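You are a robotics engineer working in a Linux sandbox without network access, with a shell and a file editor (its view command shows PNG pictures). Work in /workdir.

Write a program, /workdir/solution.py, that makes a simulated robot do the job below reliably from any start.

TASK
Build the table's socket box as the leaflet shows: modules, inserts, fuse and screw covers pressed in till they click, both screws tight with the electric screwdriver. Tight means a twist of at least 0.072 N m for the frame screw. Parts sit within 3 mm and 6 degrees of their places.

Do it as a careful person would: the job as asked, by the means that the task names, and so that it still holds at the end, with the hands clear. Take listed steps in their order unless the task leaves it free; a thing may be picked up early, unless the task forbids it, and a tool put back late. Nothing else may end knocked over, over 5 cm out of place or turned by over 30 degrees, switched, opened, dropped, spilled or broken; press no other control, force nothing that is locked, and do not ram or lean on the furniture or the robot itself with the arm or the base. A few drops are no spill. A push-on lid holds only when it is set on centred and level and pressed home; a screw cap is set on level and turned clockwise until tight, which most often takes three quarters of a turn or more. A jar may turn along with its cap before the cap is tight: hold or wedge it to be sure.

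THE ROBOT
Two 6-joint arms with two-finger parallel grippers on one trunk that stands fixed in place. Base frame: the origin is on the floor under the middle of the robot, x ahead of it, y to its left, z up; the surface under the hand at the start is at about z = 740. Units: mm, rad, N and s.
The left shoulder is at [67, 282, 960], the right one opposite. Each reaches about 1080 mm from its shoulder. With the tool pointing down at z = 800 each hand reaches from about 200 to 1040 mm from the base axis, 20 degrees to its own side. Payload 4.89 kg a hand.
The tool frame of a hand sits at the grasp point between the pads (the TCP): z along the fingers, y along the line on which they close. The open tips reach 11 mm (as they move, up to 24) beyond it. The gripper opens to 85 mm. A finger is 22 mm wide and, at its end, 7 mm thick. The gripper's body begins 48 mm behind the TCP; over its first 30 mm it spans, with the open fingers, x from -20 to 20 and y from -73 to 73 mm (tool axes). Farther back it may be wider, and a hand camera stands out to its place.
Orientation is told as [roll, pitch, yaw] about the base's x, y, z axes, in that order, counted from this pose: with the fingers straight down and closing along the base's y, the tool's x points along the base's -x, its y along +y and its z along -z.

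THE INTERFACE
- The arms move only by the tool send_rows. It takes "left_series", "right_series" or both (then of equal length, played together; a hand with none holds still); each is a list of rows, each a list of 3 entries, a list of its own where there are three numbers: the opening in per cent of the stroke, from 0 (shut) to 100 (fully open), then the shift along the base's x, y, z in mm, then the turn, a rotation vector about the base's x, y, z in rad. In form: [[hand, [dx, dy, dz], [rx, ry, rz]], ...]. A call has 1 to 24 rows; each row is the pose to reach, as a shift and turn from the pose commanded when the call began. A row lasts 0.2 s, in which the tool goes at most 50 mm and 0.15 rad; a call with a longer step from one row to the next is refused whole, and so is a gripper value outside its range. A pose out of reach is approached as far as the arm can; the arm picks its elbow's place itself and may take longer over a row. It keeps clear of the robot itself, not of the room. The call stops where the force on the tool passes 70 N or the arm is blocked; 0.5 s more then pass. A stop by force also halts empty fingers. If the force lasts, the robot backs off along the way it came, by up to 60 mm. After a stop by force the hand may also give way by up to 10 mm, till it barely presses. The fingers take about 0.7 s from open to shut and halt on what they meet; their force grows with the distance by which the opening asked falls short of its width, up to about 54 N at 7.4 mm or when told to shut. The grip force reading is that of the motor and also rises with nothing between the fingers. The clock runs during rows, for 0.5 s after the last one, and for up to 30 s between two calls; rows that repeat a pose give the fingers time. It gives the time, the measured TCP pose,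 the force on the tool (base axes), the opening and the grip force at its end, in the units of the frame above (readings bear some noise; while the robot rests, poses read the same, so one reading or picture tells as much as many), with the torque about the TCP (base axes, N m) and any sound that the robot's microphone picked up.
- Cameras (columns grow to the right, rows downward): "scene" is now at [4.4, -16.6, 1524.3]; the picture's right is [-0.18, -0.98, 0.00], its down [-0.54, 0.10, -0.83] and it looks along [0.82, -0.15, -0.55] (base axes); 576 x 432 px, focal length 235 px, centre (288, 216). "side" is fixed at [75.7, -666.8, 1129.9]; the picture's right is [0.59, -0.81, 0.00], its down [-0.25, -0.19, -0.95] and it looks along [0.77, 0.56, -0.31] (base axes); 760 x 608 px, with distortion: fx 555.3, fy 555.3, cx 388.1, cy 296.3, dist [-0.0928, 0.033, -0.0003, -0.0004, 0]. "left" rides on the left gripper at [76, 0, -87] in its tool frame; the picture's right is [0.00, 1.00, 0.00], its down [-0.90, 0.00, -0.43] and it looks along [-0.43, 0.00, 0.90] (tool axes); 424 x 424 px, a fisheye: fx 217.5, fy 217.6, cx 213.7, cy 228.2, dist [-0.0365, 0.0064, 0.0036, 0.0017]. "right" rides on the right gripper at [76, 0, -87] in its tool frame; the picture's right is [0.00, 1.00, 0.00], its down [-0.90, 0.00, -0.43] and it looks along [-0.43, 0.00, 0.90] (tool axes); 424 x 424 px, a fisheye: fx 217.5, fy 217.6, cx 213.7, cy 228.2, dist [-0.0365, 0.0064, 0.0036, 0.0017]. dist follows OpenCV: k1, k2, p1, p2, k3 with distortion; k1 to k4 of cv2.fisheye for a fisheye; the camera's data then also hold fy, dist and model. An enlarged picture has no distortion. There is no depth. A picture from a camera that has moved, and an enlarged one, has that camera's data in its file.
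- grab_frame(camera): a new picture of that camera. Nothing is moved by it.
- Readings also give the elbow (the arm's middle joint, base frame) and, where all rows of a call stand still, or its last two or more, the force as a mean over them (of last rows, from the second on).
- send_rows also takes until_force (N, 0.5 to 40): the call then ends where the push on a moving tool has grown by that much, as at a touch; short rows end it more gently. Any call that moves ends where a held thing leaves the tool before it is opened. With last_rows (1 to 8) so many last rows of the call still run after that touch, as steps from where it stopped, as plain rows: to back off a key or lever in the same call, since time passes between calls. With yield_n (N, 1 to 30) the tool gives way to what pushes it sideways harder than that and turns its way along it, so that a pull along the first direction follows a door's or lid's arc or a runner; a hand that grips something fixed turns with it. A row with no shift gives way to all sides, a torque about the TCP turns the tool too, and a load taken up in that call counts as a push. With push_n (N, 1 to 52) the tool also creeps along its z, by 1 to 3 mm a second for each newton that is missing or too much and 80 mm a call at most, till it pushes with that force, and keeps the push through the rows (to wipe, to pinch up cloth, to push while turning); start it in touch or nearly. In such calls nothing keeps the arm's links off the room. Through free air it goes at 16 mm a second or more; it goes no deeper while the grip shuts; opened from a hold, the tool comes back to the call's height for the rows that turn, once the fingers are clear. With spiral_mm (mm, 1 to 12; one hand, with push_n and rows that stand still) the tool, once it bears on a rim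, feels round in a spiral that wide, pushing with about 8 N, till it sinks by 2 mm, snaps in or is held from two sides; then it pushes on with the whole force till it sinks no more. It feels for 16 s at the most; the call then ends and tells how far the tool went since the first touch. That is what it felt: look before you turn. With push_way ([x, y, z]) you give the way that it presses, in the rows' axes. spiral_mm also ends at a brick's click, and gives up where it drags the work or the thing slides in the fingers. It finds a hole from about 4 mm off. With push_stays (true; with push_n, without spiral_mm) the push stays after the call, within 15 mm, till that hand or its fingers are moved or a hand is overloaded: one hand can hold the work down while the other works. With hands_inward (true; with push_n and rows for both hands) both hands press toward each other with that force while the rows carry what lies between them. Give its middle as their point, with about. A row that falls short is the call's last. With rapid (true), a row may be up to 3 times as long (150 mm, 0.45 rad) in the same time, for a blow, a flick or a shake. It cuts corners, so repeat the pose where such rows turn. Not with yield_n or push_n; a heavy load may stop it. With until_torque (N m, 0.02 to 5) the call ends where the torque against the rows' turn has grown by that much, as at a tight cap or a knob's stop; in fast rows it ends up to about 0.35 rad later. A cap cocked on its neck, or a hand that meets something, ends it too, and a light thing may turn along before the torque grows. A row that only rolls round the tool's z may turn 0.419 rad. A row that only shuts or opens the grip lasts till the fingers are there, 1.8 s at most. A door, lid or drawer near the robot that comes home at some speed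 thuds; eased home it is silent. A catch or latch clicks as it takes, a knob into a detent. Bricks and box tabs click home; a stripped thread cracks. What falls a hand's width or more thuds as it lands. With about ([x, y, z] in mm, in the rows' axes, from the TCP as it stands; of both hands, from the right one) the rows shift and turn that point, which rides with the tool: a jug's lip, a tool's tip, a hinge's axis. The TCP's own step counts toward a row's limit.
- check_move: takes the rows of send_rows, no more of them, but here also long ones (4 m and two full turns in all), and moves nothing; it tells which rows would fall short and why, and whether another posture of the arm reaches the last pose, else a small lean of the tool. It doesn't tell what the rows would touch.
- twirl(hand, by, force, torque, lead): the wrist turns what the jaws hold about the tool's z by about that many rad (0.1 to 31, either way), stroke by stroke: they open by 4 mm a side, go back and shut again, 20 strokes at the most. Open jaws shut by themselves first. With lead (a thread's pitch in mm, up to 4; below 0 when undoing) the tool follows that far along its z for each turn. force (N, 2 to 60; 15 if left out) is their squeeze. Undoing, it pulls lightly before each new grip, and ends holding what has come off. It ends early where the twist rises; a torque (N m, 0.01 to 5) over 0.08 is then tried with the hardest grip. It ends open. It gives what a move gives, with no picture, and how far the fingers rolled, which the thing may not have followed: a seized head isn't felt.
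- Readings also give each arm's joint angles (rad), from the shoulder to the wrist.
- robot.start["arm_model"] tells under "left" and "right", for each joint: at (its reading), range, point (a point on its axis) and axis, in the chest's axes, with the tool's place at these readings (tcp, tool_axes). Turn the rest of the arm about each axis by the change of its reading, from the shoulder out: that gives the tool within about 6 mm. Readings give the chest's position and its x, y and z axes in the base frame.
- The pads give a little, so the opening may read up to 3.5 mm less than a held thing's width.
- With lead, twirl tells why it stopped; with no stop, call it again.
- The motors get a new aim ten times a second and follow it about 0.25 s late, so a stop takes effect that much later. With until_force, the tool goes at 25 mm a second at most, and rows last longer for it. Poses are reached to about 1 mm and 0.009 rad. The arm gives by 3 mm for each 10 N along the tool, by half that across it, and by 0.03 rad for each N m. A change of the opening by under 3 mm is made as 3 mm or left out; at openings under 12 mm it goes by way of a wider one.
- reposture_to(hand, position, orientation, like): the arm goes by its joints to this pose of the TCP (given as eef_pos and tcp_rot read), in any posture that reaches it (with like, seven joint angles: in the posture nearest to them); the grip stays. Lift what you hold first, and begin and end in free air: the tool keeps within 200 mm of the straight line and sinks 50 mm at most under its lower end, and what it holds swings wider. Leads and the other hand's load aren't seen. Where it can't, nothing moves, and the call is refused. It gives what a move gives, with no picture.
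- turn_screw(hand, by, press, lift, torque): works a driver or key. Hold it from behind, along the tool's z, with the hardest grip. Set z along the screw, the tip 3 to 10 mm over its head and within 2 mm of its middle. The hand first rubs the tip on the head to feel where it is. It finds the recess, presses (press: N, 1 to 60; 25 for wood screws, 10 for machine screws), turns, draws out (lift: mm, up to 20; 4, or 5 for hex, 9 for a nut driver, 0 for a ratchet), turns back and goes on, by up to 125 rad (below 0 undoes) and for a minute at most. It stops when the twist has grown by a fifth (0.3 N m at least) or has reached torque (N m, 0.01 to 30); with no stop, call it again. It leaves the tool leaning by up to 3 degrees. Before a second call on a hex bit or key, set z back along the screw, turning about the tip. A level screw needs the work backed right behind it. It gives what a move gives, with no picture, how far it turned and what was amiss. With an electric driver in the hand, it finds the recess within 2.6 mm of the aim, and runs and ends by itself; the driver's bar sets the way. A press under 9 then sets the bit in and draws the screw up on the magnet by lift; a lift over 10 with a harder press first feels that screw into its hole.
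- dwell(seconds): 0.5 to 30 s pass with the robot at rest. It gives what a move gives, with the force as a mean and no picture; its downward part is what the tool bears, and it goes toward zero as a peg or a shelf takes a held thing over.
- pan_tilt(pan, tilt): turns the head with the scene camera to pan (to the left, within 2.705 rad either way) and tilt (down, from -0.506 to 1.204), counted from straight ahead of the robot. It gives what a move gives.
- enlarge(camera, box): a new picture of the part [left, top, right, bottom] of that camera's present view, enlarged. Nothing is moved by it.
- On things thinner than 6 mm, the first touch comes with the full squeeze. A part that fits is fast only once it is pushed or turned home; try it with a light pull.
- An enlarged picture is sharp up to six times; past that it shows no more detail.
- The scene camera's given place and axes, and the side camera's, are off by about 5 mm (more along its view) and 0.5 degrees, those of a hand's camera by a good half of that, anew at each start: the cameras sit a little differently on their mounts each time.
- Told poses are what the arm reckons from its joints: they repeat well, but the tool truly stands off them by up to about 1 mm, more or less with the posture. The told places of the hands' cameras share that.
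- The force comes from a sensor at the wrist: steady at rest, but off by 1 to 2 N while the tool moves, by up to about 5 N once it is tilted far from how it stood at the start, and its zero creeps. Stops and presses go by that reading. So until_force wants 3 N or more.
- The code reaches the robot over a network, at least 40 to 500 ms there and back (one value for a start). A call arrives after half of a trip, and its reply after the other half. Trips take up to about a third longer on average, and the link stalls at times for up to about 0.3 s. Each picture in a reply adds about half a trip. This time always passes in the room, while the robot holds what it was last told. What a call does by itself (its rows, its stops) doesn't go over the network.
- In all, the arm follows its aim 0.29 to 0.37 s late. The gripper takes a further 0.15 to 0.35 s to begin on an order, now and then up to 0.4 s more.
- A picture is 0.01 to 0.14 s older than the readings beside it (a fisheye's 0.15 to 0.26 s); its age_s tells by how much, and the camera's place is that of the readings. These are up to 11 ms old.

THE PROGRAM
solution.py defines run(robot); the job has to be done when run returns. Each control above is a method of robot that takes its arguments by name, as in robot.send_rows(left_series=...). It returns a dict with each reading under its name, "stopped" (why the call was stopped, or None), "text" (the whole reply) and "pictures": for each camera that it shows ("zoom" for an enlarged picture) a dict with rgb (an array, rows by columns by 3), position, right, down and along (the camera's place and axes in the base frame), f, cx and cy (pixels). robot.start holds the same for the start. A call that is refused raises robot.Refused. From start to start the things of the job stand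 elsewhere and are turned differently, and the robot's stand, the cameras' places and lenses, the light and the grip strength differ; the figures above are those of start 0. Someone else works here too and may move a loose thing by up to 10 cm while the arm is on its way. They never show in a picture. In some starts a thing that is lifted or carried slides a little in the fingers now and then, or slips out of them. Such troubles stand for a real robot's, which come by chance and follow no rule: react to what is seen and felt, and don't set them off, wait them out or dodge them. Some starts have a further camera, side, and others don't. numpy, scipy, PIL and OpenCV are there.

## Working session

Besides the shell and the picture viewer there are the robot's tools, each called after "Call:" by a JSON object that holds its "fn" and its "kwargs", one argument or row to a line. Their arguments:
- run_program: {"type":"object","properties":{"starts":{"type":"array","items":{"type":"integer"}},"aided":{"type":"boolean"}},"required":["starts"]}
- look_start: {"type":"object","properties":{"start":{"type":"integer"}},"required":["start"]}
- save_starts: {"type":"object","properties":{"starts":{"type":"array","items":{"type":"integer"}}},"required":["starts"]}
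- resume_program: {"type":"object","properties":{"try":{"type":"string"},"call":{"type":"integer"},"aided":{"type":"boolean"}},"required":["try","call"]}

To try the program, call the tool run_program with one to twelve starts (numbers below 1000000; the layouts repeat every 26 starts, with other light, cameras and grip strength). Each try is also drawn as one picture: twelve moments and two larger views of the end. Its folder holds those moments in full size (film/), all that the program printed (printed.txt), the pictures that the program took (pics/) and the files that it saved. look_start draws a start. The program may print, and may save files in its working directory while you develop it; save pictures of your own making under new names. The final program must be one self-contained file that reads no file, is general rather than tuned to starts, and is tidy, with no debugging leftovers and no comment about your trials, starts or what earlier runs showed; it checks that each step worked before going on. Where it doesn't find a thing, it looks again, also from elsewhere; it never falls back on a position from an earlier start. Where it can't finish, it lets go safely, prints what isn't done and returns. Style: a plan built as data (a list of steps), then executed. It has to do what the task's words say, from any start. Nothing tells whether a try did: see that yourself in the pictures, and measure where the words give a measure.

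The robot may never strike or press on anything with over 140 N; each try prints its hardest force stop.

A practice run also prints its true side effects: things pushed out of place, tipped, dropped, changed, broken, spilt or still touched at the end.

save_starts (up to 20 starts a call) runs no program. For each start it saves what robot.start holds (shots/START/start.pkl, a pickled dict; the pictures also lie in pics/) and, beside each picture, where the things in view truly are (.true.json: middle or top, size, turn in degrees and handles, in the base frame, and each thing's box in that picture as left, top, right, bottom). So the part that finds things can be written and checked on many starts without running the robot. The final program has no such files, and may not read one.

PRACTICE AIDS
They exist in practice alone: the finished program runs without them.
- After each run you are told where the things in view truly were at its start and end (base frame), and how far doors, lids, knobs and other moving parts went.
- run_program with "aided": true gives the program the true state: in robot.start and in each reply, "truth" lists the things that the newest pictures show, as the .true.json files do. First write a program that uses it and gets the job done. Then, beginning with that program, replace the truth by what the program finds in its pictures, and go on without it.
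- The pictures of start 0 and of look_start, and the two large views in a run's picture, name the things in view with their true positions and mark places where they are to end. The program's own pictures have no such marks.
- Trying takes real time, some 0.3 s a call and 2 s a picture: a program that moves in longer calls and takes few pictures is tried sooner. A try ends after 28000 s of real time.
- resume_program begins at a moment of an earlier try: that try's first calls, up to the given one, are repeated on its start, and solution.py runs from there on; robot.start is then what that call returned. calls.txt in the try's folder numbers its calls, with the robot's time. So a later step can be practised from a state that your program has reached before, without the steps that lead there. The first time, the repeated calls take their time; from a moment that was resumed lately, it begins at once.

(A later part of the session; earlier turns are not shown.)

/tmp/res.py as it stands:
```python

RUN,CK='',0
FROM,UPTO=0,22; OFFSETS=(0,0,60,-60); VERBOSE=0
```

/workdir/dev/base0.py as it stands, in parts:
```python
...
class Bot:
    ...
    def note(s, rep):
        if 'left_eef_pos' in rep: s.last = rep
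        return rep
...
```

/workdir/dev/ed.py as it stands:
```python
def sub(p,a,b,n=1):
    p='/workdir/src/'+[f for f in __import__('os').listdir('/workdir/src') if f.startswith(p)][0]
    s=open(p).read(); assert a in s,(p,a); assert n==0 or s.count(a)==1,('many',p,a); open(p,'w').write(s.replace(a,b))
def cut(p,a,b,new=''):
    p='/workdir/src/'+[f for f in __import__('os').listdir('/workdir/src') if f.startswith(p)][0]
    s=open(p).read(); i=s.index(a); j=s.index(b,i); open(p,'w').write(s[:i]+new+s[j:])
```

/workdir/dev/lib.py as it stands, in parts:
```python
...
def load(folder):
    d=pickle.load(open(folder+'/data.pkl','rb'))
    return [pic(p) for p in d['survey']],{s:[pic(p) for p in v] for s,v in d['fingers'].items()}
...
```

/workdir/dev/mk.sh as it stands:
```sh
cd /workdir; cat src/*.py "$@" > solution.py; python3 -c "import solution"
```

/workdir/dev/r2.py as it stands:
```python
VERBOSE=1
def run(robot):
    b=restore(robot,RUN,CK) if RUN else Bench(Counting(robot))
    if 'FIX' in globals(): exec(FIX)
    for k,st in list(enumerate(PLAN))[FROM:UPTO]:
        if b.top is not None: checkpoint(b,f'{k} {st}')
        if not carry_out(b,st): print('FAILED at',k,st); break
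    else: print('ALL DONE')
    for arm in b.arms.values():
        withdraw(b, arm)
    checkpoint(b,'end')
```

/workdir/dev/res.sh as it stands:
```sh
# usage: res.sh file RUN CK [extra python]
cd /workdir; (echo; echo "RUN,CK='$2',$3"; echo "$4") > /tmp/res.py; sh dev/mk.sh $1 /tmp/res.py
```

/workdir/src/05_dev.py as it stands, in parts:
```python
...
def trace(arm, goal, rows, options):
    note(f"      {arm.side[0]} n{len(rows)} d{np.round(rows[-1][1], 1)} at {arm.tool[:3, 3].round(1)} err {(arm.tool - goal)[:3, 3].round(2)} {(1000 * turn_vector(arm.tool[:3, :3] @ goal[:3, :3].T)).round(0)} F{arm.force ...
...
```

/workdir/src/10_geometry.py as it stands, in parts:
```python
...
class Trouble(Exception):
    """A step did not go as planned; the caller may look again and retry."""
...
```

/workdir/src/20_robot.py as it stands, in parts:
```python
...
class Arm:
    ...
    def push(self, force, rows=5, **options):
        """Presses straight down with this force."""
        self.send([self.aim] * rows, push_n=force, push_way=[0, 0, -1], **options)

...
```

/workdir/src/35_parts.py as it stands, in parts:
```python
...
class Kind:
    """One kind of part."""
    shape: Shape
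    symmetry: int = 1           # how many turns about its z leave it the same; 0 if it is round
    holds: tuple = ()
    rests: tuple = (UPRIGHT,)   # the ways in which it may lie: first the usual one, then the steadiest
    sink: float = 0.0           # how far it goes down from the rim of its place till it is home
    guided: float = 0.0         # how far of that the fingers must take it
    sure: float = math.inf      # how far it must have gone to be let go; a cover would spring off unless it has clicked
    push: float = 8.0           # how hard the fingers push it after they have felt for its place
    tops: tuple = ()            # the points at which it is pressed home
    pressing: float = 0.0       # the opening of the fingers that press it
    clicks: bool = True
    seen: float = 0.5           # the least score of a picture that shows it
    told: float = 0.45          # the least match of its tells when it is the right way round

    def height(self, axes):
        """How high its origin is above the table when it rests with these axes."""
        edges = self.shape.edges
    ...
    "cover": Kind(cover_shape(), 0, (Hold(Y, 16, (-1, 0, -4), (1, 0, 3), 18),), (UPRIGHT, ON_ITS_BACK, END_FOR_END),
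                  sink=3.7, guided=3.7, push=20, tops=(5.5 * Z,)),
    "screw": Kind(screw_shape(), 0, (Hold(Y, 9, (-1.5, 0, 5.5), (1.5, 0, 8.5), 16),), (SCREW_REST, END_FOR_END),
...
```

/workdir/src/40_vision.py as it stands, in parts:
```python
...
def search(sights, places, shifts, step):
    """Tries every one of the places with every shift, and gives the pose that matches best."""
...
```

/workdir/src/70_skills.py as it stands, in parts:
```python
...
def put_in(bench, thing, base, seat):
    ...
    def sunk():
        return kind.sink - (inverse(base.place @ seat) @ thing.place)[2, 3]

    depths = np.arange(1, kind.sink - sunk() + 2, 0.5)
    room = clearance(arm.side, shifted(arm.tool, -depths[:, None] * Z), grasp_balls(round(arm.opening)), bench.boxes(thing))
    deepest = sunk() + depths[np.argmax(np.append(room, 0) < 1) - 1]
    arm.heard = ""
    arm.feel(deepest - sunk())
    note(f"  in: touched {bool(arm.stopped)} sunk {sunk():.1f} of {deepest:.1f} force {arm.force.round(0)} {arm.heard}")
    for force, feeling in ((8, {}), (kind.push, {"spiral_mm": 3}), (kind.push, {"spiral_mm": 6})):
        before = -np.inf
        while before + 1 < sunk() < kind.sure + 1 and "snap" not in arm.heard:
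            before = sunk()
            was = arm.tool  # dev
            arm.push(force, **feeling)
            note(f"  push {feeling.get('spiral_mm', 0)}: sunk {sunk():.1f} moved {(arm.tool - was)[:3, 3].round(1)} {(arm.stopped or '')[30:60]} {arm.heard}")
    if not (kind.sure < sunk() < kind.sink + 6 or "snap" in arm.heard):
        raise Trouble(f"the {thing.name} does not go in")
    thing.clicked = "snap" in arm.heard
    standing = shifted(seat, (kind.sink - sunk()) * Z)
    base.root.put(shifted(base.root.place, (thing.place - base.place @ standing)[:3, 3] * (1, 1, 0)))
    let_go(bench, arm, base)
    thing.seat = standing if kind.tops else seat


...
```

```bash
cd /workdir && sed -n '/^ck.* 20 fit/,$p' runs/065_start49/trace.txt | grep -A8 -m1 'in: touched' | cut -c1-420; echo; sed -n '/^ck.* 11 fit/,$p' runs/065_start54/trace.txt | cut -c1-200 | head -32
```

```text
  in: touched True sunk 2.1 of 4.5 force [0. 0. 0.] 
      r n5 d[0. 0. 0.] at [827.4 -21.9 818.8] err [ 0.3  0.1 -0.2] [ 1. -4.  2.] F[-2. -1.  8.] w16.0 {'push_n': 8, 'push_way': [0, 0, -1]}  
  push 0: sunk 2.3 moved [ 0.3  0.1 -0.2]  
      r n5 d[0. 0. 0.] at [826.9 -23.2 819. ] err [-0.5 -1.3  0.2] [11. -8. -0.] F[1. 0. 0.] w16.0 {'push_n': 20, 'push_way': [0, 0, -1], 'spiral_mm': 3} stopped in row 5 (right hand): it sank and bears again, or is held from two sides; the commanded pose is now the measured one 
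  push 3: sunk 2.1 moved [-0.5 -1.3  0.2]  it sank and bears again, or i 
      r n5 d[0. 0. 0.] at [827.  -24.2 819.1] err [ 0.1 -1.   0.1] [ 24. -12.   3.] F[-0.  1.  0.] w16.0 {'push_n': 20, 'push_way': [0, 0, -1], 'spiral_mm': 6} stopped in row 5 (right hand): it sank and bears again, or is held from two sides; the commanded pose is now the measured one 
  push 6: sunk 1.9 moved [ 0.1 -1.   0.1]  it sank and bears again, or i 
      r n1 d[0. 0. 0.] at [827.  -24.3 819. ] err [ 0.  -0.1 -0.1] [-0. -0. -0.] F[0. 1. 2.] w16.0   
      r n4 d[ 0.  0. 30.] at [827.5 -24.3 847.9] err [ 0.5  -0.05 -1.15] [-0. -0.  0.] F[ 0.  1. -1.] w16.0   

ck 494 11 fit in the yellow insert
      r n7 d[-162.5  -32.3   -5.6] at [ 651.3 -152.9  831.2] err [0.23 0.34 0.65] [ 3. -9. -4.] F[0. 1. 0.] w0.0   
      r n2 d[-16.   -3.3 -13.3] at [ 634.8 -156.1  817.5] err [-0.34  0.31  0.03] [-4.  1. -6.] F[1. 0. 0.] w0.0 {'until_force': 9}  
  #80 inspect yellow insert 0.95 lead 5.0 [ 0.4 -0.1 -0.7] true-est [0.5 0.5 0.2] tilt 90/90
yellow insert: r w17 60>-30 c2.5
      r n1 d[0. 0. 0.] at [ 634.8 -156.   817.4] err [-0.26  0.33 -0.07] [-3.  1. -4.] F[1. 0. 0.] w24.9   
      r n20 d[-0.9 -5.9 12.5] at [ 633.8 -162.4  829.7] err [-0.32 -0.26 -0.3 ] [-1.  0.  0.] F[-1.  1.  0.] w24.9   
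      r n9 d[-0.4 -2.8  0. ] at [ 633.7 -165.1  829.8] err [ 0.02 -0.09 -0.2 ] [-2. -2.  2.] F[-0.  2.  0.] w24.9   
      r n3 d[ -0.    0.  -47.3] at [ 633.6 -165.   782.9] err [-0.08  0.02  0.19] [-2.  2.  4.] F[-1.  1.  0.] w24.9 {'until_force': 9}  
  #81 confirm yellow insert 0.94 [0.4 0.6 1.1]
      r n2 d[0.5 0.5 1. ] at [ 634.6 -164.5  783.7] err [ 0.39 -0.04 -0.08] [-2.  2.  1.] F[-1.  2.  0.] w24.9   
      r n20 d[  0.    0.  -28.2] at [ 634.4 -164.6  761.4] err [ 0.12 -0.13  5.85] [-2.  1.  1.] F[-0.  2.  2.] w24.9 {'until_force': 4} stopped in row 18 (right hand): the force on the tool changed b
      r n11 d[-0.1  0.1 -5.8] at [ 634.4 -164.6  761.4] err [ 0.12 -0.13  5.85] [-2.  1.  1.] F[-0.  2.  1.] w24.9 {'until_force': 4} stopped in row 4 (right hand): the force on the tool changed by as
  take: touched -0.2 floor 1.8 force [-0.  2.  1.]
      r n2 d[-0.2  0.1  1.8] at [ 634.2 -165.4  762.7] err [-0.01 -0.94 -0.54] [6. 0. 0.] F[-1.  2.  0.] w24.9   
      r n1 d[0. 0. 0.] at [ 634.3 -164.7  762.9] err [ 0.09  0.23 -0.07] [3. 0. 0.] F[-1.  2.  0.] w16.8   
  take: width 16.8 force [-1.  2.  0.] seat [ 0.2 -0.2 -0.1]
      r n3 d[ 0.  0. 10.] at [ 634.4 -164.3  773.4] err [0.16 0.55 0.45] [2. 0. 0.] F[-1.  2. -0.] w16.8   
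      r n20 d[96.  12.2 70. ] at [ 646.1 -163.3  843. ] err [-8.416e+01 -1.076e+01 -6.000e-02] [  860.   869. -1237.] F[-1.  2.  0.] w0.0  stopped in row 5 (right hand): the held thing left the tool; 
      r n1 d[0. 0. 0.] at [ 646.1 -163.4  843. ] err [ 0.  -0.1  0. ] [ 1.  0. -1.] F[-1.  2.  0.] w0.0   
      r n4 d[ 0.  0. 30.] at [ 646.1 -163.5  873. ] err [ 0.   -0.15  0.  ] [ 1.  0. -1.] F[-1.  2. -1.] w0.0   
      l n2 d[0. 0. 0.] at [ 460.   449.6 1050.1] err [ 0.02 -0.37  0.08] [2. 4. 2.] F[ 0. -0.  0.] w22.5   
      r n1 d[0. 0. 0.] at [ 646.1 -163.5  873.1] err [ 0.  -0.1  0.1] [ 0.  0. -0.] F[-1.  2. -1.] w85.2   
      r n20 d[ 119.2 -343.1  155.9] at [ 765.4 -506.7 1029.1] err [ 0.08 -0.16  0.21] [ 4. -2.  3.] F[0. 0. 0.] w85.2   
      r n2 d[  4.7 -13.4   6.1] at [ 770.  -519.6 1035.2] err [0.  0.4 0.2] [ 2.  2. -0.] F[0. 0. 0.] w85.2   
      r n6 d[  0.  207.9  -0. ] at [ 770.  -311.5 1034.8] err [ 0.   0.5 -0.2] [0. 2. 0.] F[ 1. -0.  0.] w85.2   
      r n6 d[  0.  207.9   0. ] at [ 769.6 -104.2 1034.5] err [-0.4 -0.2 -0.5] [0. 2. 0.] F[ 0. -0. -0.] w85.2   
      r n5 d[1.301e+02 0.000e+00 1.000e-01] at [ 899.8 -104.6 1035.4] err [-0.2 -0.6  0.4] [-2.  4. -2.] F[-0.  0.  0.] w85.2   
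      r n6 d[ 0.000e+00 -2.079e+02 -1.000e-01] at [ 900.3 -311.8 1035.3] err [0.3 0.2 0.3] [-2.  2. -2.] F[-0.  1. -0.] w85.2   
      r n6 d[  -0. -208.   -0.] at [ 899.9 -520.5 1035. ] err [-0.1 -0.5  0. ] [ 0. -5.  0.] F[-0.  1.  0.] w85.2   
      l n1 d[0. 0. 0.] at [ 460.2  449.4 1050.2] err [ 0.21 -0.51  0.17] [ 1.  3. -1.] F[-1. -0.  0.] w85.2   
      r n12 d[-440.    70.1   15. ] at [ 459.9 -449.9 1050. ] err [-0.1  0.1  0. ] [ 3. -2.  0.] F[1. 1. 0.] w85.2   
```

```bash
cd /workdir && cat > dev/t63.py <<'EOF'
import re,glob,numpy as np
R=[]
for f in sorted(glob.glob('runs/0[4-6]*_start*/trace.txt')):
    L=open(f).read().split('\n'); cur=None; path=0; last=None; z0=None; rows=0
    for i,l in enumerate(L):
        m=re.match(r'(\S.*?): ([lr]) w(\d+) (-?\d+)>(-?\d+)',l)
        if m: cur=m.group(1)
        m=re.match(r'      [lr] n(\d+) d\[.*?\] at \[(.*?)\]',l)
        if m:
            p=np.array(m.group(2).split(),float)
            if 'left the tool' in l and ' w0.' in l:
                fo=[x for x in L[i:i+80] if x.startswith('found '+str(cur))]
                q=re.search(r'\[(.*?)\]',fo[0]) if fo else None
                q=np.array(q.group(1).split(),float) if q else None
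                R.append((f.split('/')[1],cur,p,start,q,re.search(r'in row (\d+)',l).group(1)))
            last=p
        if l.startswith('  take: width'): start=last
for r,c,p,s,q,row in R:
    print(r[1:].replace('start',''),c.split()[0],'row',row,'at',p.round(0),'up',round(p[2]-s[2]),'way',round(np.linalg.norm((p-s)[:2])),'->',None if q is None else (q-p)[:2].round(0))
EOF
python3 dev/t63.py | tail -75; python3 - <<'EOF'
import pickle,glob,numpy as np
for r in ('065_start54','065_start49','065_start51','065_start57'):
    st=pickle.load(open(sorted(glob.glob(f'/workdir/runs/{r}/ck*.pkl'))[0],'rb')); t=st['on_table']
    print(r,[480+2*int(np.argmax(t[:,c]>0)) for c in (100,250,380,500,660)],480+2*np.nonzero(t.any(1))[0].max(),-760+2*np.nonzero(t.any(0))[0][[0,-1]])
EOF
```

```text
45_3 inlet row 15 at [ 696. -238.  834.] up 55 way 79 -> None
46_4 inlet row 3 at [ 709. -202.  783.] up 18 way 6 -> None
46_9 fuse row 18 at [ 750. -314.  821.] up 54 way 177 -> None
47_1 blue row 1 at [870. 374. 836.] up 49 way 344 -> [167.  -4.]
47_12 blue row 6 at [744. -37. 843.] up 56 way 149 -> [ -50. -105.]
47_12 blue row 9 at [712. 379. 844.] up 57 way 163 -> [ 81. -78.]
47_12 blue row 1 at [718. 374. 790.] up 19 way 112 -> None
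47_3 blue row 1 at [767. 327. 790.] up 22 way 72 -> [-5. 31.]
47_3 purple row 6 at [873. 388. 842.] up 56 way 70 -> [202.  17.]
47_4 inlet row 6 at [ 700. -378.  834.] up 55 way 47 -> [-67. -19.]
47_8 blue row 1 at [926. 301. 836.] up 50 way 261 -> None
49_11 purple row 1 at [846. 359. 811.] up 30 way 80 -> None
49_11 purple row 3 at [846. 359. 820.] up 39 way 80 -> None
49_11 purple row 3 at [846. 360. 819.] up 38 way 79 -> None
50_5 blue row 9 at [730.  60. 861.] up 80 way 188 -> [46.  0.]
51_12 switch row 9 at [763. 228. 848.] up 55 way 195 -> [24. 52.]
51_12 fuse row 20 at [758. 198. 821.] up 58 way 512 -> [ 19. -27.]
51_4 blue row 8 at [912. 112. 843.] up 80 way 643 -> [-27.  46.]
51_5 beige row 14 at [844. 186. 874.] up 80 way 165 -> [ 43. -17.]
51_5 green row 8 at [ 744. -386.  794.] up 22 way 175 -> [  8. -57.]
51_5 screw row 7 at [ 701. -131.  844.] up 79 way 48 -> [35. 85.]
51_6 grommet row 9 at [ 783. -147.  835.] up 55 way 89 -> [-19. -23.]
51_6 charger row 4 at [886. 204. 871.] up 79 way 31 -> [ 1. 25.]
51_6 screw row 18 at [700. 125. 844.] up 80 way 227 -> [ -3. -35.]
51_8 blue row 7 at [883. 325. 841.] up 78 way 261 -> [-45.  25.]
51_9 inlet row 13 at [828. 285. 858.] up 80 way 319 -> [-117.   61.]
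52_17 yellow row 7 at [ 841. -300.  793.] up 22 way 121 -> [ 41. -12.]
52_18 fuse row 1 at [ 881. -307.  775.] up -17 way 727 -> None
52_18 screw row 5 at [892. 202. 846.] up 81 way 55 -> [13. 30.]
57_18 screw row 6 at [903. 133. 790.] up 23 way 80 -> [-31. -56.]
58_26 frame row 5 at [ 790. -106.  842.] up 80 way 90 -> [-50.  96.]
58_30 screw row 11 at [ 807. -217.  845.] up 80 way 226 -> [-37. -31.]
58_37 purple row 8 at [852. 358. 833.] up 52 way 509 -> None
58_50 blue row 6 at [779.  -6. 860.] up 80 way 158 -> [ -13. -100.]
58_50 fuse row 4 at [705. -92. 843.] up 80 way 33 -> [-21. -61.]
59_27 screw row 19 at [708. 179. 845.] up 80 way 301 -> [-57. -44.]
59_46 grey row 14 at [868.  71. 872.] up 79 way 90 -> [13. 12.]
59_46 purple row 3 at [670. 216. 783.] up 10 way 709 -> [ -4. -13.]
59_46 purple row 7 at [737. 249. 843.] up 80 way 69 -> [20. 19.]
65_54 purple row 6 at [739. 215. 843.] up 62 way 333 -> [  5. -94.]
65_54 yellow row 5 at [ 646. -163.  843.] up 80 way 12 -> None
65_55 purple row 10 at [806. 244. 861.] up 80 way 132 -> [18. 27.]
65_58 screw row 8 at [686. -50. 788.] up 22 way 5 -> [2. 8.]
65_59 charger row 7 at [837. -38. 871.] up 80 way 171 -> [46. 84.]
65_59 blue row 8 at [752. 393. 841.] up 79 way 849 -> [ -8. -24.]
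65_59 screw row 2 at [ 706. -283.  776.] up 9 way 156 -> [-2. -0.]
65_60 grommet row 16 at [ 673. -207.  814.] up 35 way 302 -> [ 37. -48.]
65_60 blue row 6 at [847. -56. 853.] up 80 way 62 -> [ 37. -55.]
065_start54 [610, 610, 610, 610, 480] 1208 [-748  552]
065_start49 [480, 612, 612, 612, 612] 1226 [-548  720]
065_start51 [660, 660, 660, 660, 662] 1230 [-700  600]
065_start57 [610, 610, 610, 610, 612] 1230 [-698  598]
```

```bash
cd /workdir && cat > /tmp/e.py <<'EOF'
exec(open('/workdir/dev/ed.py').read())
cut('35', '    sure: float = math.inf', '    tops: tuple', '''    sure: float = 0.0           # and how far it must have gone, for it to be in and not on the rim
    springs: bool = False       # whether it may spring off if it is let go before it has clicked
''')
sub('35', 'sink=3.7, guided=3.7, push=20,', 'sink=3.7, guided=3.7, sure=0.7, springs=True,')
cut('70', '    for force, feeling in ((8, {})', '    thing.clicked = "snap" in arm.heard', '''    for feeling in ({}, {"spiral_mm": 3}, {"spiral_mm": 6}):
        before = -np.inf
        while before + 1 < sunk() < kind.sure + 1 and "snap" not in arm.heard:
            before = sunk()
            was = arm.tool  # dev
            arm.push(8, **feeling)
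            note(f"  push {feeling.get('spiral_mm', 0)}: sunk {sunk():.1f} moved {(arm.tool - was)[:3, 3].round(1)} {(arm.stopped or '')[30:60]} {arm.heard}")
        if kind.springs and kind.sure < sunk() and "snap" not in arm.heard:
            arm.push(24)
            arm.push(3)
            note(f"  push hard: sunk {sunk():.1f} {arm.force} {arm.heard}")
    if not (kind.sure < sunk() < kind.sink + 6 or "snap" in arm.heard):
        raise Trouble(f"the {thing.name} does not go in")
''')
EOF
python3 /tmp/e.py; grep '^ck.* 20 fit' runs/065_start{49,52,55,66}/trace.txt;  sh dev/res.sh dev/r2.py 065_start52 $(grep '^ck.* 20 fit' runs/065_start52/trace.txt | cut -d' ' -f2) "FROM,UPTO=20,22; OFFSETS=(0,); VERBOSE=1"
```

```text
runs/065_start49/trace.txt:ck 839 20 fit in the cover 1
runs/065_start52/trace.txt:ck 908 20 fit in the cover 1
runs/065_start55/trace.txt:ck 978 20 fit in the cover 1
runs/065_start66/trace.txt:ck 896 20 fit in the cover 1
```

Call:
{"fn": "resume_program", "kwargs": {
  "try": "runs/065_start52",
  "call": 908,
  "aided": true
}}

```text
start 52: the program ran to its end; ended at 2148 s after 79 calls; force stops 0; side effects: none; picture: runs/066_start52/film.png
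truly, at the start (base frame, mm): socket box housing middle [987.0, -77.0, 760.0], turned -95.0 degrees; power inlet middle [835.0, -59.0, 753.0], turned -32.0 degrees; cable grommet middle [756.0, -573.0, 753.0], turned 95.0 degrees; trim frame middle [739.0, -15.0, 745.0], turned 94.0 degrees; switch module middle [884.0, 390.0, 763.0], turned 163.0 degrees; mains module middle [977.0, 240.0, 762.0], turned -78.0 degrees; mains module middle [743.0, 226.0, 762.0], turned 15.0 degrees; charger module middle [861.0, 144.0, 762.0], turned -120.0 degrees; grey jack carrier middle [883.0, 301.0, 762.0], turned 140.0 degrees; beige jack carrier middle [831.0, 57.0, 762.0], turned -72.0 degrees; blue network insert middle [721.0, -269.0, 747.0], turned 81.0 degrees; yellow network insert middle [763.0, -361.0, 747.0], turned 108.0 degrees; purple video insert middle [852.0, -436.0, 747.0], turned -57.0 degrees; green audio insert middle [732.0, -472.0, 747.0], turned -11.0 degrees; fuse carrier middle [738.0, -308.0, 746.0], turned -164.0 degrees; frame screw middle [933.0, -551.0, 743.0], turned 106.0 degrees
truly, at the end (base frame, mm): socket box housing middle [831.0, -89.0, 760.0], turned -84.0 degrees; power inlet middle [813.0, 84.0, 767.0], turned 96.0 degrees; cable grommet middle [850.0, -261.0, 767.0], turned -84.0 degrees; trim frame middle [832.0, -89.0, 785.0], turned 96.0 degrees; switch module middle [818.0, 33.0, 771.0], turned -84.0 degrees; mains module middle [829.0, -65.0, 770.0], turned -84.0 degrees; mains module middle [823.0, -16.0, 770.0], turned -84.0 degrees; charger module middle [834.0, -113.0, 770.0], turned -84.0 degrees; grey jack carrier middle [839.0, -162.0, 770.0], turned -84.0 degrees; beige jack carrier middle [845.0, -211.0,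 770.0], turned -83.0 degrees; blue network insert middle [838.0, -152.0, 782.0], turned -85.0 degrees; yellow network insert middle [840.0, -172.0, 782.0], turned -85.0 degrees; purple video insert middle [843.0, -200.0, 782.0], turned 96.0 degrees; green audio insert middle [846.0, -221.0, 782.0], turned 95.0 degrees; fuse carrier middle [819.0, 22.0, 784.0], turned 168.0 degrees; frame screw middle [815.0, 65.0, 785.0], turned 51.0 degrees
cover 1: r w16 15>15 c0.9
  in: touched True sunk -0.1 of 4.6 force [-2.  0.  1.] 
  push 0: sunk -0.1 moved [0. 0. 0.]  
  push 3: sunk 2.5 moved [-1.9 -0.5 -2.6]  it sank and bears again, or i 
  push hard: sunk 3.8 [-0.3  4.   3.6] heard: snap
  press right lean 15: first 0.4, at 20 N -0.1 [-6. -0. 21.] 
cover 2: r w16 0>0 c0.5
  in: touched True sunk -1.4 of 4.3 force [-1.  1.  1.] 
  push 0: sunk -1.4 moved [0. 0. 0.]  
  push 3: sunk 1.5 moved [-0.1 -1.  -2.9]  it sank and bears again, or i 
  push 3: sunk 1.4 moved [-1.  -0.6  0.1]  it sank and bears again, or i 
  push hard: sunk 1.4 [-1.7  1.2  3.1] 
  push 6: sunk 1.3 moved [-0.6 -0.8  0. ]  it sank and bears again, or i 
  push hard: sunk 1.4 [-1.1  0.8  3.1] 
  press right lean 0: first 1.9, at 30 N 0.5 [-9. -1. 31.] heard: snap
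ALL DONE
```

```bash
cd /workdir; sh dev/res.sh dev/r2.py 065_start66 896 "FROM,UPTO=20,22; OFFSETS=(0,); VERBOSE=1"; grep -A4 "push_n': 24" runs/066_start52/trace.txt | cut -c1-170
```

```text
      r n5 d[0. 0. 0.] at [813.3  66.6 818.4] err [ 0.5  0.3 -1.3] [ 2. -3.  0.] F[-4.  2. 22.] w16.0 {'push_n': 24, 'push_way': [0, 0, -1]}  ['heard: snap']
      r n5 d[0. 0. 0.] at [813.4  66.6 818.4] err [0.1 0.  0. ] [-0.  2. -0.] F[-0.  4.  4.] w16.0 {'push_n': 3, 'push_way': [0, 0, -1]}  
  push hard: sunk 3.8 [-0.3  4.   3.6] heard: snap
      r n1 d[0. 0. 0.] at [813.4  66.7 818.4] err [0.  0.1 0. ] [-4.  2. -0.] F[-2.  1. -0.] w25.0   
      r n3 d[ 0.   0.  18.7] at [812.7  65.8 835.8] err [-0.7  -0.85 -1.26] [-2.  1. -0.] F[-2.  1. -1.] w25.0   
--
      r n5 d[0. 0. 0.] at [ 848.7 -247.5  817.5] err [ 0.5  0.3 -0.3] [ 2. -3.  2.] F[-8.  0. 25.] w16.0 {'push_n': 24, 'push_way': [0, 0, -1]}  
      r n5 d[0. 0. 0.] at [ 848.6 -247.5  817.8] err [-0.1  0.   0.3] [-2.  2. -2.] F[-2.  1.  3.] w16.0 {'push_n': 3, 'push_way': [0, 0, -1]}  
  push hard: sunk 1.4 [-1.7  1.2  3.1] 
      r n5 d[0. 0. 0.] at [ 848.  -248.3  817.8] err [-0.6 -0.8  0. ] [ 8. -8.  9.] F[-1.  1.  1.] w16.0 {'push_n': 8, 'push_way': [0, 0, -1], 'spiral_mm': 6} stopped in 
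  push 6: sunk 1.3 moved [-0.6 -0.8  0. ]  it sank and bears again, or i 
      r n5 d[0. 0. 0.] at [ 848.2 -248.1  817.5] err [ 0.2  0.2 -0.3] [ 2. -2.  1.] F[-7. -0. 25.] w16.0 {'push_n': 24, 'push_way': [0, 0, -1]}  
      r n5 d[0. 0. 0.] at [ 848.1 -248.   817.7] err [-0.1  0.1  0.2] [-2.  2.  1.] F[-1.  1.  3.] w16.0 {'push_n': 3, 'push_way': [0, 0, -1]}  
  push hard: sunk 1.4 [-1.1  0.8  3.1] 
      r n1 d[0. 0. 0.] at [ 848.1 -248.1  816.6] err [ 0.  -0.1 -1.1] [ 0.  0. -0.] F[-1.  1.  0.] w25.0   
      r n4 d[ 0.   0.  20.7] at [ 848.1 -248.3  836.6] err [ 0.   -0.25 -1.28] [ 0.  0. -0.] F[-1.  1.  0.] w25.0   
```

Call:
{"fn": "resume_program", "kwargs": {
  "try": "runs/065_start66",
  "call": 896,
  "aided": true
}}

```text
start 66: the program ran to its end; ended at 1999 s after 78 calls; force stops 0; side effects: none; picture: runs/067_start66/film.png
truly, at the start (base frame, mm): socket box housing middle [815.0, -22.0, 760.0], turned 91.0 degrees; power inlet middle [648.0, -281.0, 753.0], turned -176.0 degrees; cable grommet middle [643.0, -394.0, 753.0], turned 153.0 degrees; trim frame middle [731.0, -16.0, 745.0], turned -89.0 degrees; switch module middle [939.0, 121.0, 763.0], turned 86.0 degrees; mains module middle [782.0, 239.0, 762.0], turned 102.0 degrees; mains module middle [878.0, 367.0, 762.0], turned 45.0 degrees; charger module middle [712.0, 442.0, 762.0], turned -115.0 degrees; grey jack carrier middle [853.0, 267.0, 762.0], turned 21.0 degrees; beige jack carrier middle [765.0, 366.0, 762.0], turned -110.0 degrees; blue network insert middle [901.0, -424.0, 747.0], turned 54.0 degrees; yellow network insert middle [879.0, 52.0, 747.0], turned -144.0 degrees; purple video insert middle [948.0, -77.0, 747.0], turned -130.0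 degrees; green audio insert middle [880.0, -102.0, 747.0], turned -132.0 degrees; fuse carrier middle [651.0, -158.0, 746.0], turned 29.0 degrees; frame screw middle [642.0, -117.0, 743.0], turned -145.0 degrees
truly, at the end (base frame, mm): socket box housing middle [813.0, -24.0, 760.0], turned 92.0 degrees; power inlet middle [818.0, -197.0, 767.0], turned -88.0 degrees; cable grommet middle [808.0, 150.0, 767.0], turned 92.0 degrees; trim frame middle [812.0, -23.0, 785.0], turned -88.0 degrees; switch module middle [816.0, -146.0, 771.0], turned 92.0 degrees; mains module middle [815.0, -97.0, 770.0], turned -88.0 degrees; mains module middle [813.0, -48.0, 770.0], turned -88.0 degrees; charger module middle [812.0, 1.0, 770.0], turned 92.0 degrees; grey jack carrier middle [811.0, 50.0, 770.0], turned 92.0 degrees; beige jack carrier middle [809.0, 99.0, 770.0], turned 92.0 degrees; blue network insert middle [811.0, 39.0, 782.0], turned -88.0 degrees; yellow network insert middle [810.0, 60.0, 782.0], turned 92.0 degrees; purple video insert middle [810.0, 88.0, 782.0], turned -88.0 degrees; green audio insert middle [809.0, 109.0, 782.0], turned 91.0 degrees; fuse carrier middle [816.0, -135.0, 784.0], turned 152.0 degrees; frame screw middle [817.0, -179.0, 785.0], turned 101.0 degrees
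cover 1: r w16 0>0 c0.5
  in: touched True sunk -0.7 of 4.5 force [-1. -1.  2.] 
  push 0: sunk -0.7 moved [0.  0.1 0. ]  
  push 3: sunk 2.0 moved [-1.1 -1.8 -2.7]  it sank and bears again, or i 
  push hard: sunk 3.3 [-0.7  1.9  1.6] heard: snap
  press right lean 0: first 0.4, at 20 N 0.1 [-6. -2. 20.] 
cover 2: r w16 15>15 c0.9
  in: touched True sunk 1.4 of 4.9 force [-2. -0.  2.] 
  push 0: sunk 1.5 moved [ 0.2  0.1 -0.1]  
  push hard: sunk 1.0 [-1.8 -0.3  3.7] 
  push 3: sunk 1.1 moved [-1.9 -1.5 -0.1]  it sank and bears again, or i 
  push hard: sunk 1.1 [-4.6 -1.4  2.9] 
  push 6: sunk 1.0 moved [-1.  -1.2  0.1]  it sank and bears again, or i 
  push hard: sunk 1.0 [-1.9 -0.5  2.9] 
  press left lean 0: first 1.6, at 30 N -0.4 [-5.  2. 29.] heard: snap
ALL DONE
```

```bash
cd /workdir && cat > /tmp/e.py <<'EOF'
exec(open('/workdir/dev/ed.py').read())
cut('70', '        if kind.springs and kind.sure < sunk()', '    thing.clicked = "snap" in arm.heard', '''    if not (kind.sure < sunk() < kind.sink + 6 or "snap" in arm.heard):
        raise Trouble(f"the {thing.name} does not go in")
    if kind.springs:
        for force in itertools.takewhile(lambda _: "snap" not in arm.heard, (20, 30, 40)):
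            arm.push(force)
            note(f"  push hard {force}: sunk {sunk():.1f} {arm.force} {arm.heard}")
        arm.push(3)     # takes the load off again
''')
EOF
python3 /tmp/e.py; sed -n '/^def put_in/,/^def finger_on/p' src/70_skills.py | tail -32; grep -h 'press .*lean' runs/05[89]*/trace.txt runs/065*/trace.txt | grep snap | grep -o 'at [0-9]* N' | sort | uniq -c
```

```text
    def sunk():
        return kind.sink - (inverse(base.place @ seat) @ thing.place)[2, 3]

    depths = np.arange(1, kind.sink - sunk() + 2, 0.5)
    room = clearance(arm.side, shifted(arm.tool, -depths[:, None] * Z), grasp_balls(round(arm.opening)), bench.boxes(thing))
    deepest = sunk() + depths[np.argmax(np.append(room, 0) < 1) - 1]
    arm.heard = ""
    arm.feel(deepest - sunk())
    note(f"  in: touched {bool(arm.stopped)} sunk {sunk():.1f} of {deepest:.1f} force {arm.force.round(0)} {arm.heard}")
    for feeling in ({}, {"spiral_mm": 3}, {"spiral_mm": 6}):
        before = -np.inf
        while before + 1 < sunk() < kind.sure + 1 and "snap" not in arm.heard:
            before = sunk()
            was = arm.tool  # dev
            arm.push(8, **feeling)
            note(f"  push {feeling.get('spiral_mm', 0)}: sunk {sunk():.1f} moved {(arm.tool - was)[:3, 3].round(1)} {(arm.stopped or '')[30:60]} {arm.heard}")
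    if not (kind.sure < sunk() < kind.sink + 6 or "snap" in arm.heard):
        raise Trouble(f"the {thing.name} does not go in")
    if kind.springs:
        for force in itertools.takewhile(lambda _: "snap" not in arm.heard, (20, 30, 40)):
            arm.push(force)
            note(f"  push hard {force}: sunk {sunk():.1f} {arm.force} {arm.heard}")
        arm.push(3)     # takes the load off again
    thing.clicked = "snap" in arm.heard
    standing = shifted(seat, (kind.sink - sunk()) * Z)
    base.root.put(shifted(base.root.place, (thing.place - base.place @ standing)[:3, 3] * (1, 1, 0)))
    let_go(bench, arm, base)
    thing.seat = standing if kind.tops else seat


def finger_on(bench, thing, point):
     85 at 20 N
    243 at 30 N
     96 at 40 N
      2 at 52 N
```

```bash
cd /workdir && ls && wc -l src/* && cat dev/final.py && cat dev/res.sh && cat dev/r2.py
```

```text
dev
pics
runs
shots
solution.py
src
start0
trace.txt
    71 src/05_dev.py
    92 src/10_geometry.py
   238 src/20_robot.py
   212 src/30_shapes.py
   294 src/35_parts.py
   458 src/40_vision.py
    81 src/50_motion.py
   255 src/55_bench.py
   232 src/60_grasp.py
   511 src/70_skills.py
    81 src/80_plan.py
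  2525 total
import glob,re
text=''.join(open(f).read() for f in sorted(glob.glob('/workdir/src/*.py')) if '05_' not in f)
lines=[l for l in text.split('\n') if not re.match(r'\s*(note|trace)\(',l) and not l.endswith('# dev')]
open('/workdir/solution.py','w').write(open('/workdir/dev/head.txt').read()+'\n'.join(lines))
print(len(lines),'lines; longest',sorted(map(len,lines))[-12:])
# usage: res.sh file RUN CK [extra python]
cd /workdir; (echo; echo "RUN,CK='$2',$3"; echo "$4") > /tmp/res.py; sh dev/mk.sh $1 /tmp/res.py
VERBOSE=1
def run(robot):
    b=restore(robot,RUN,CK) if RUN else Bench(Counting(robot))
    if 'FIX' in globals(): exec(FIX)
    for k,st in list(enumerate(PLAN))[FROM:UPTO]:
        if b.top is not None: checkpoint(b,f'{k} {st}')
        if not carry_out(b,st): print('FAILED at',k,st); break
    else: print('ALL DONE')
    for arm in b.arms.values():
        withdraw(b, arm)
    checkpoint(b,'end')
```

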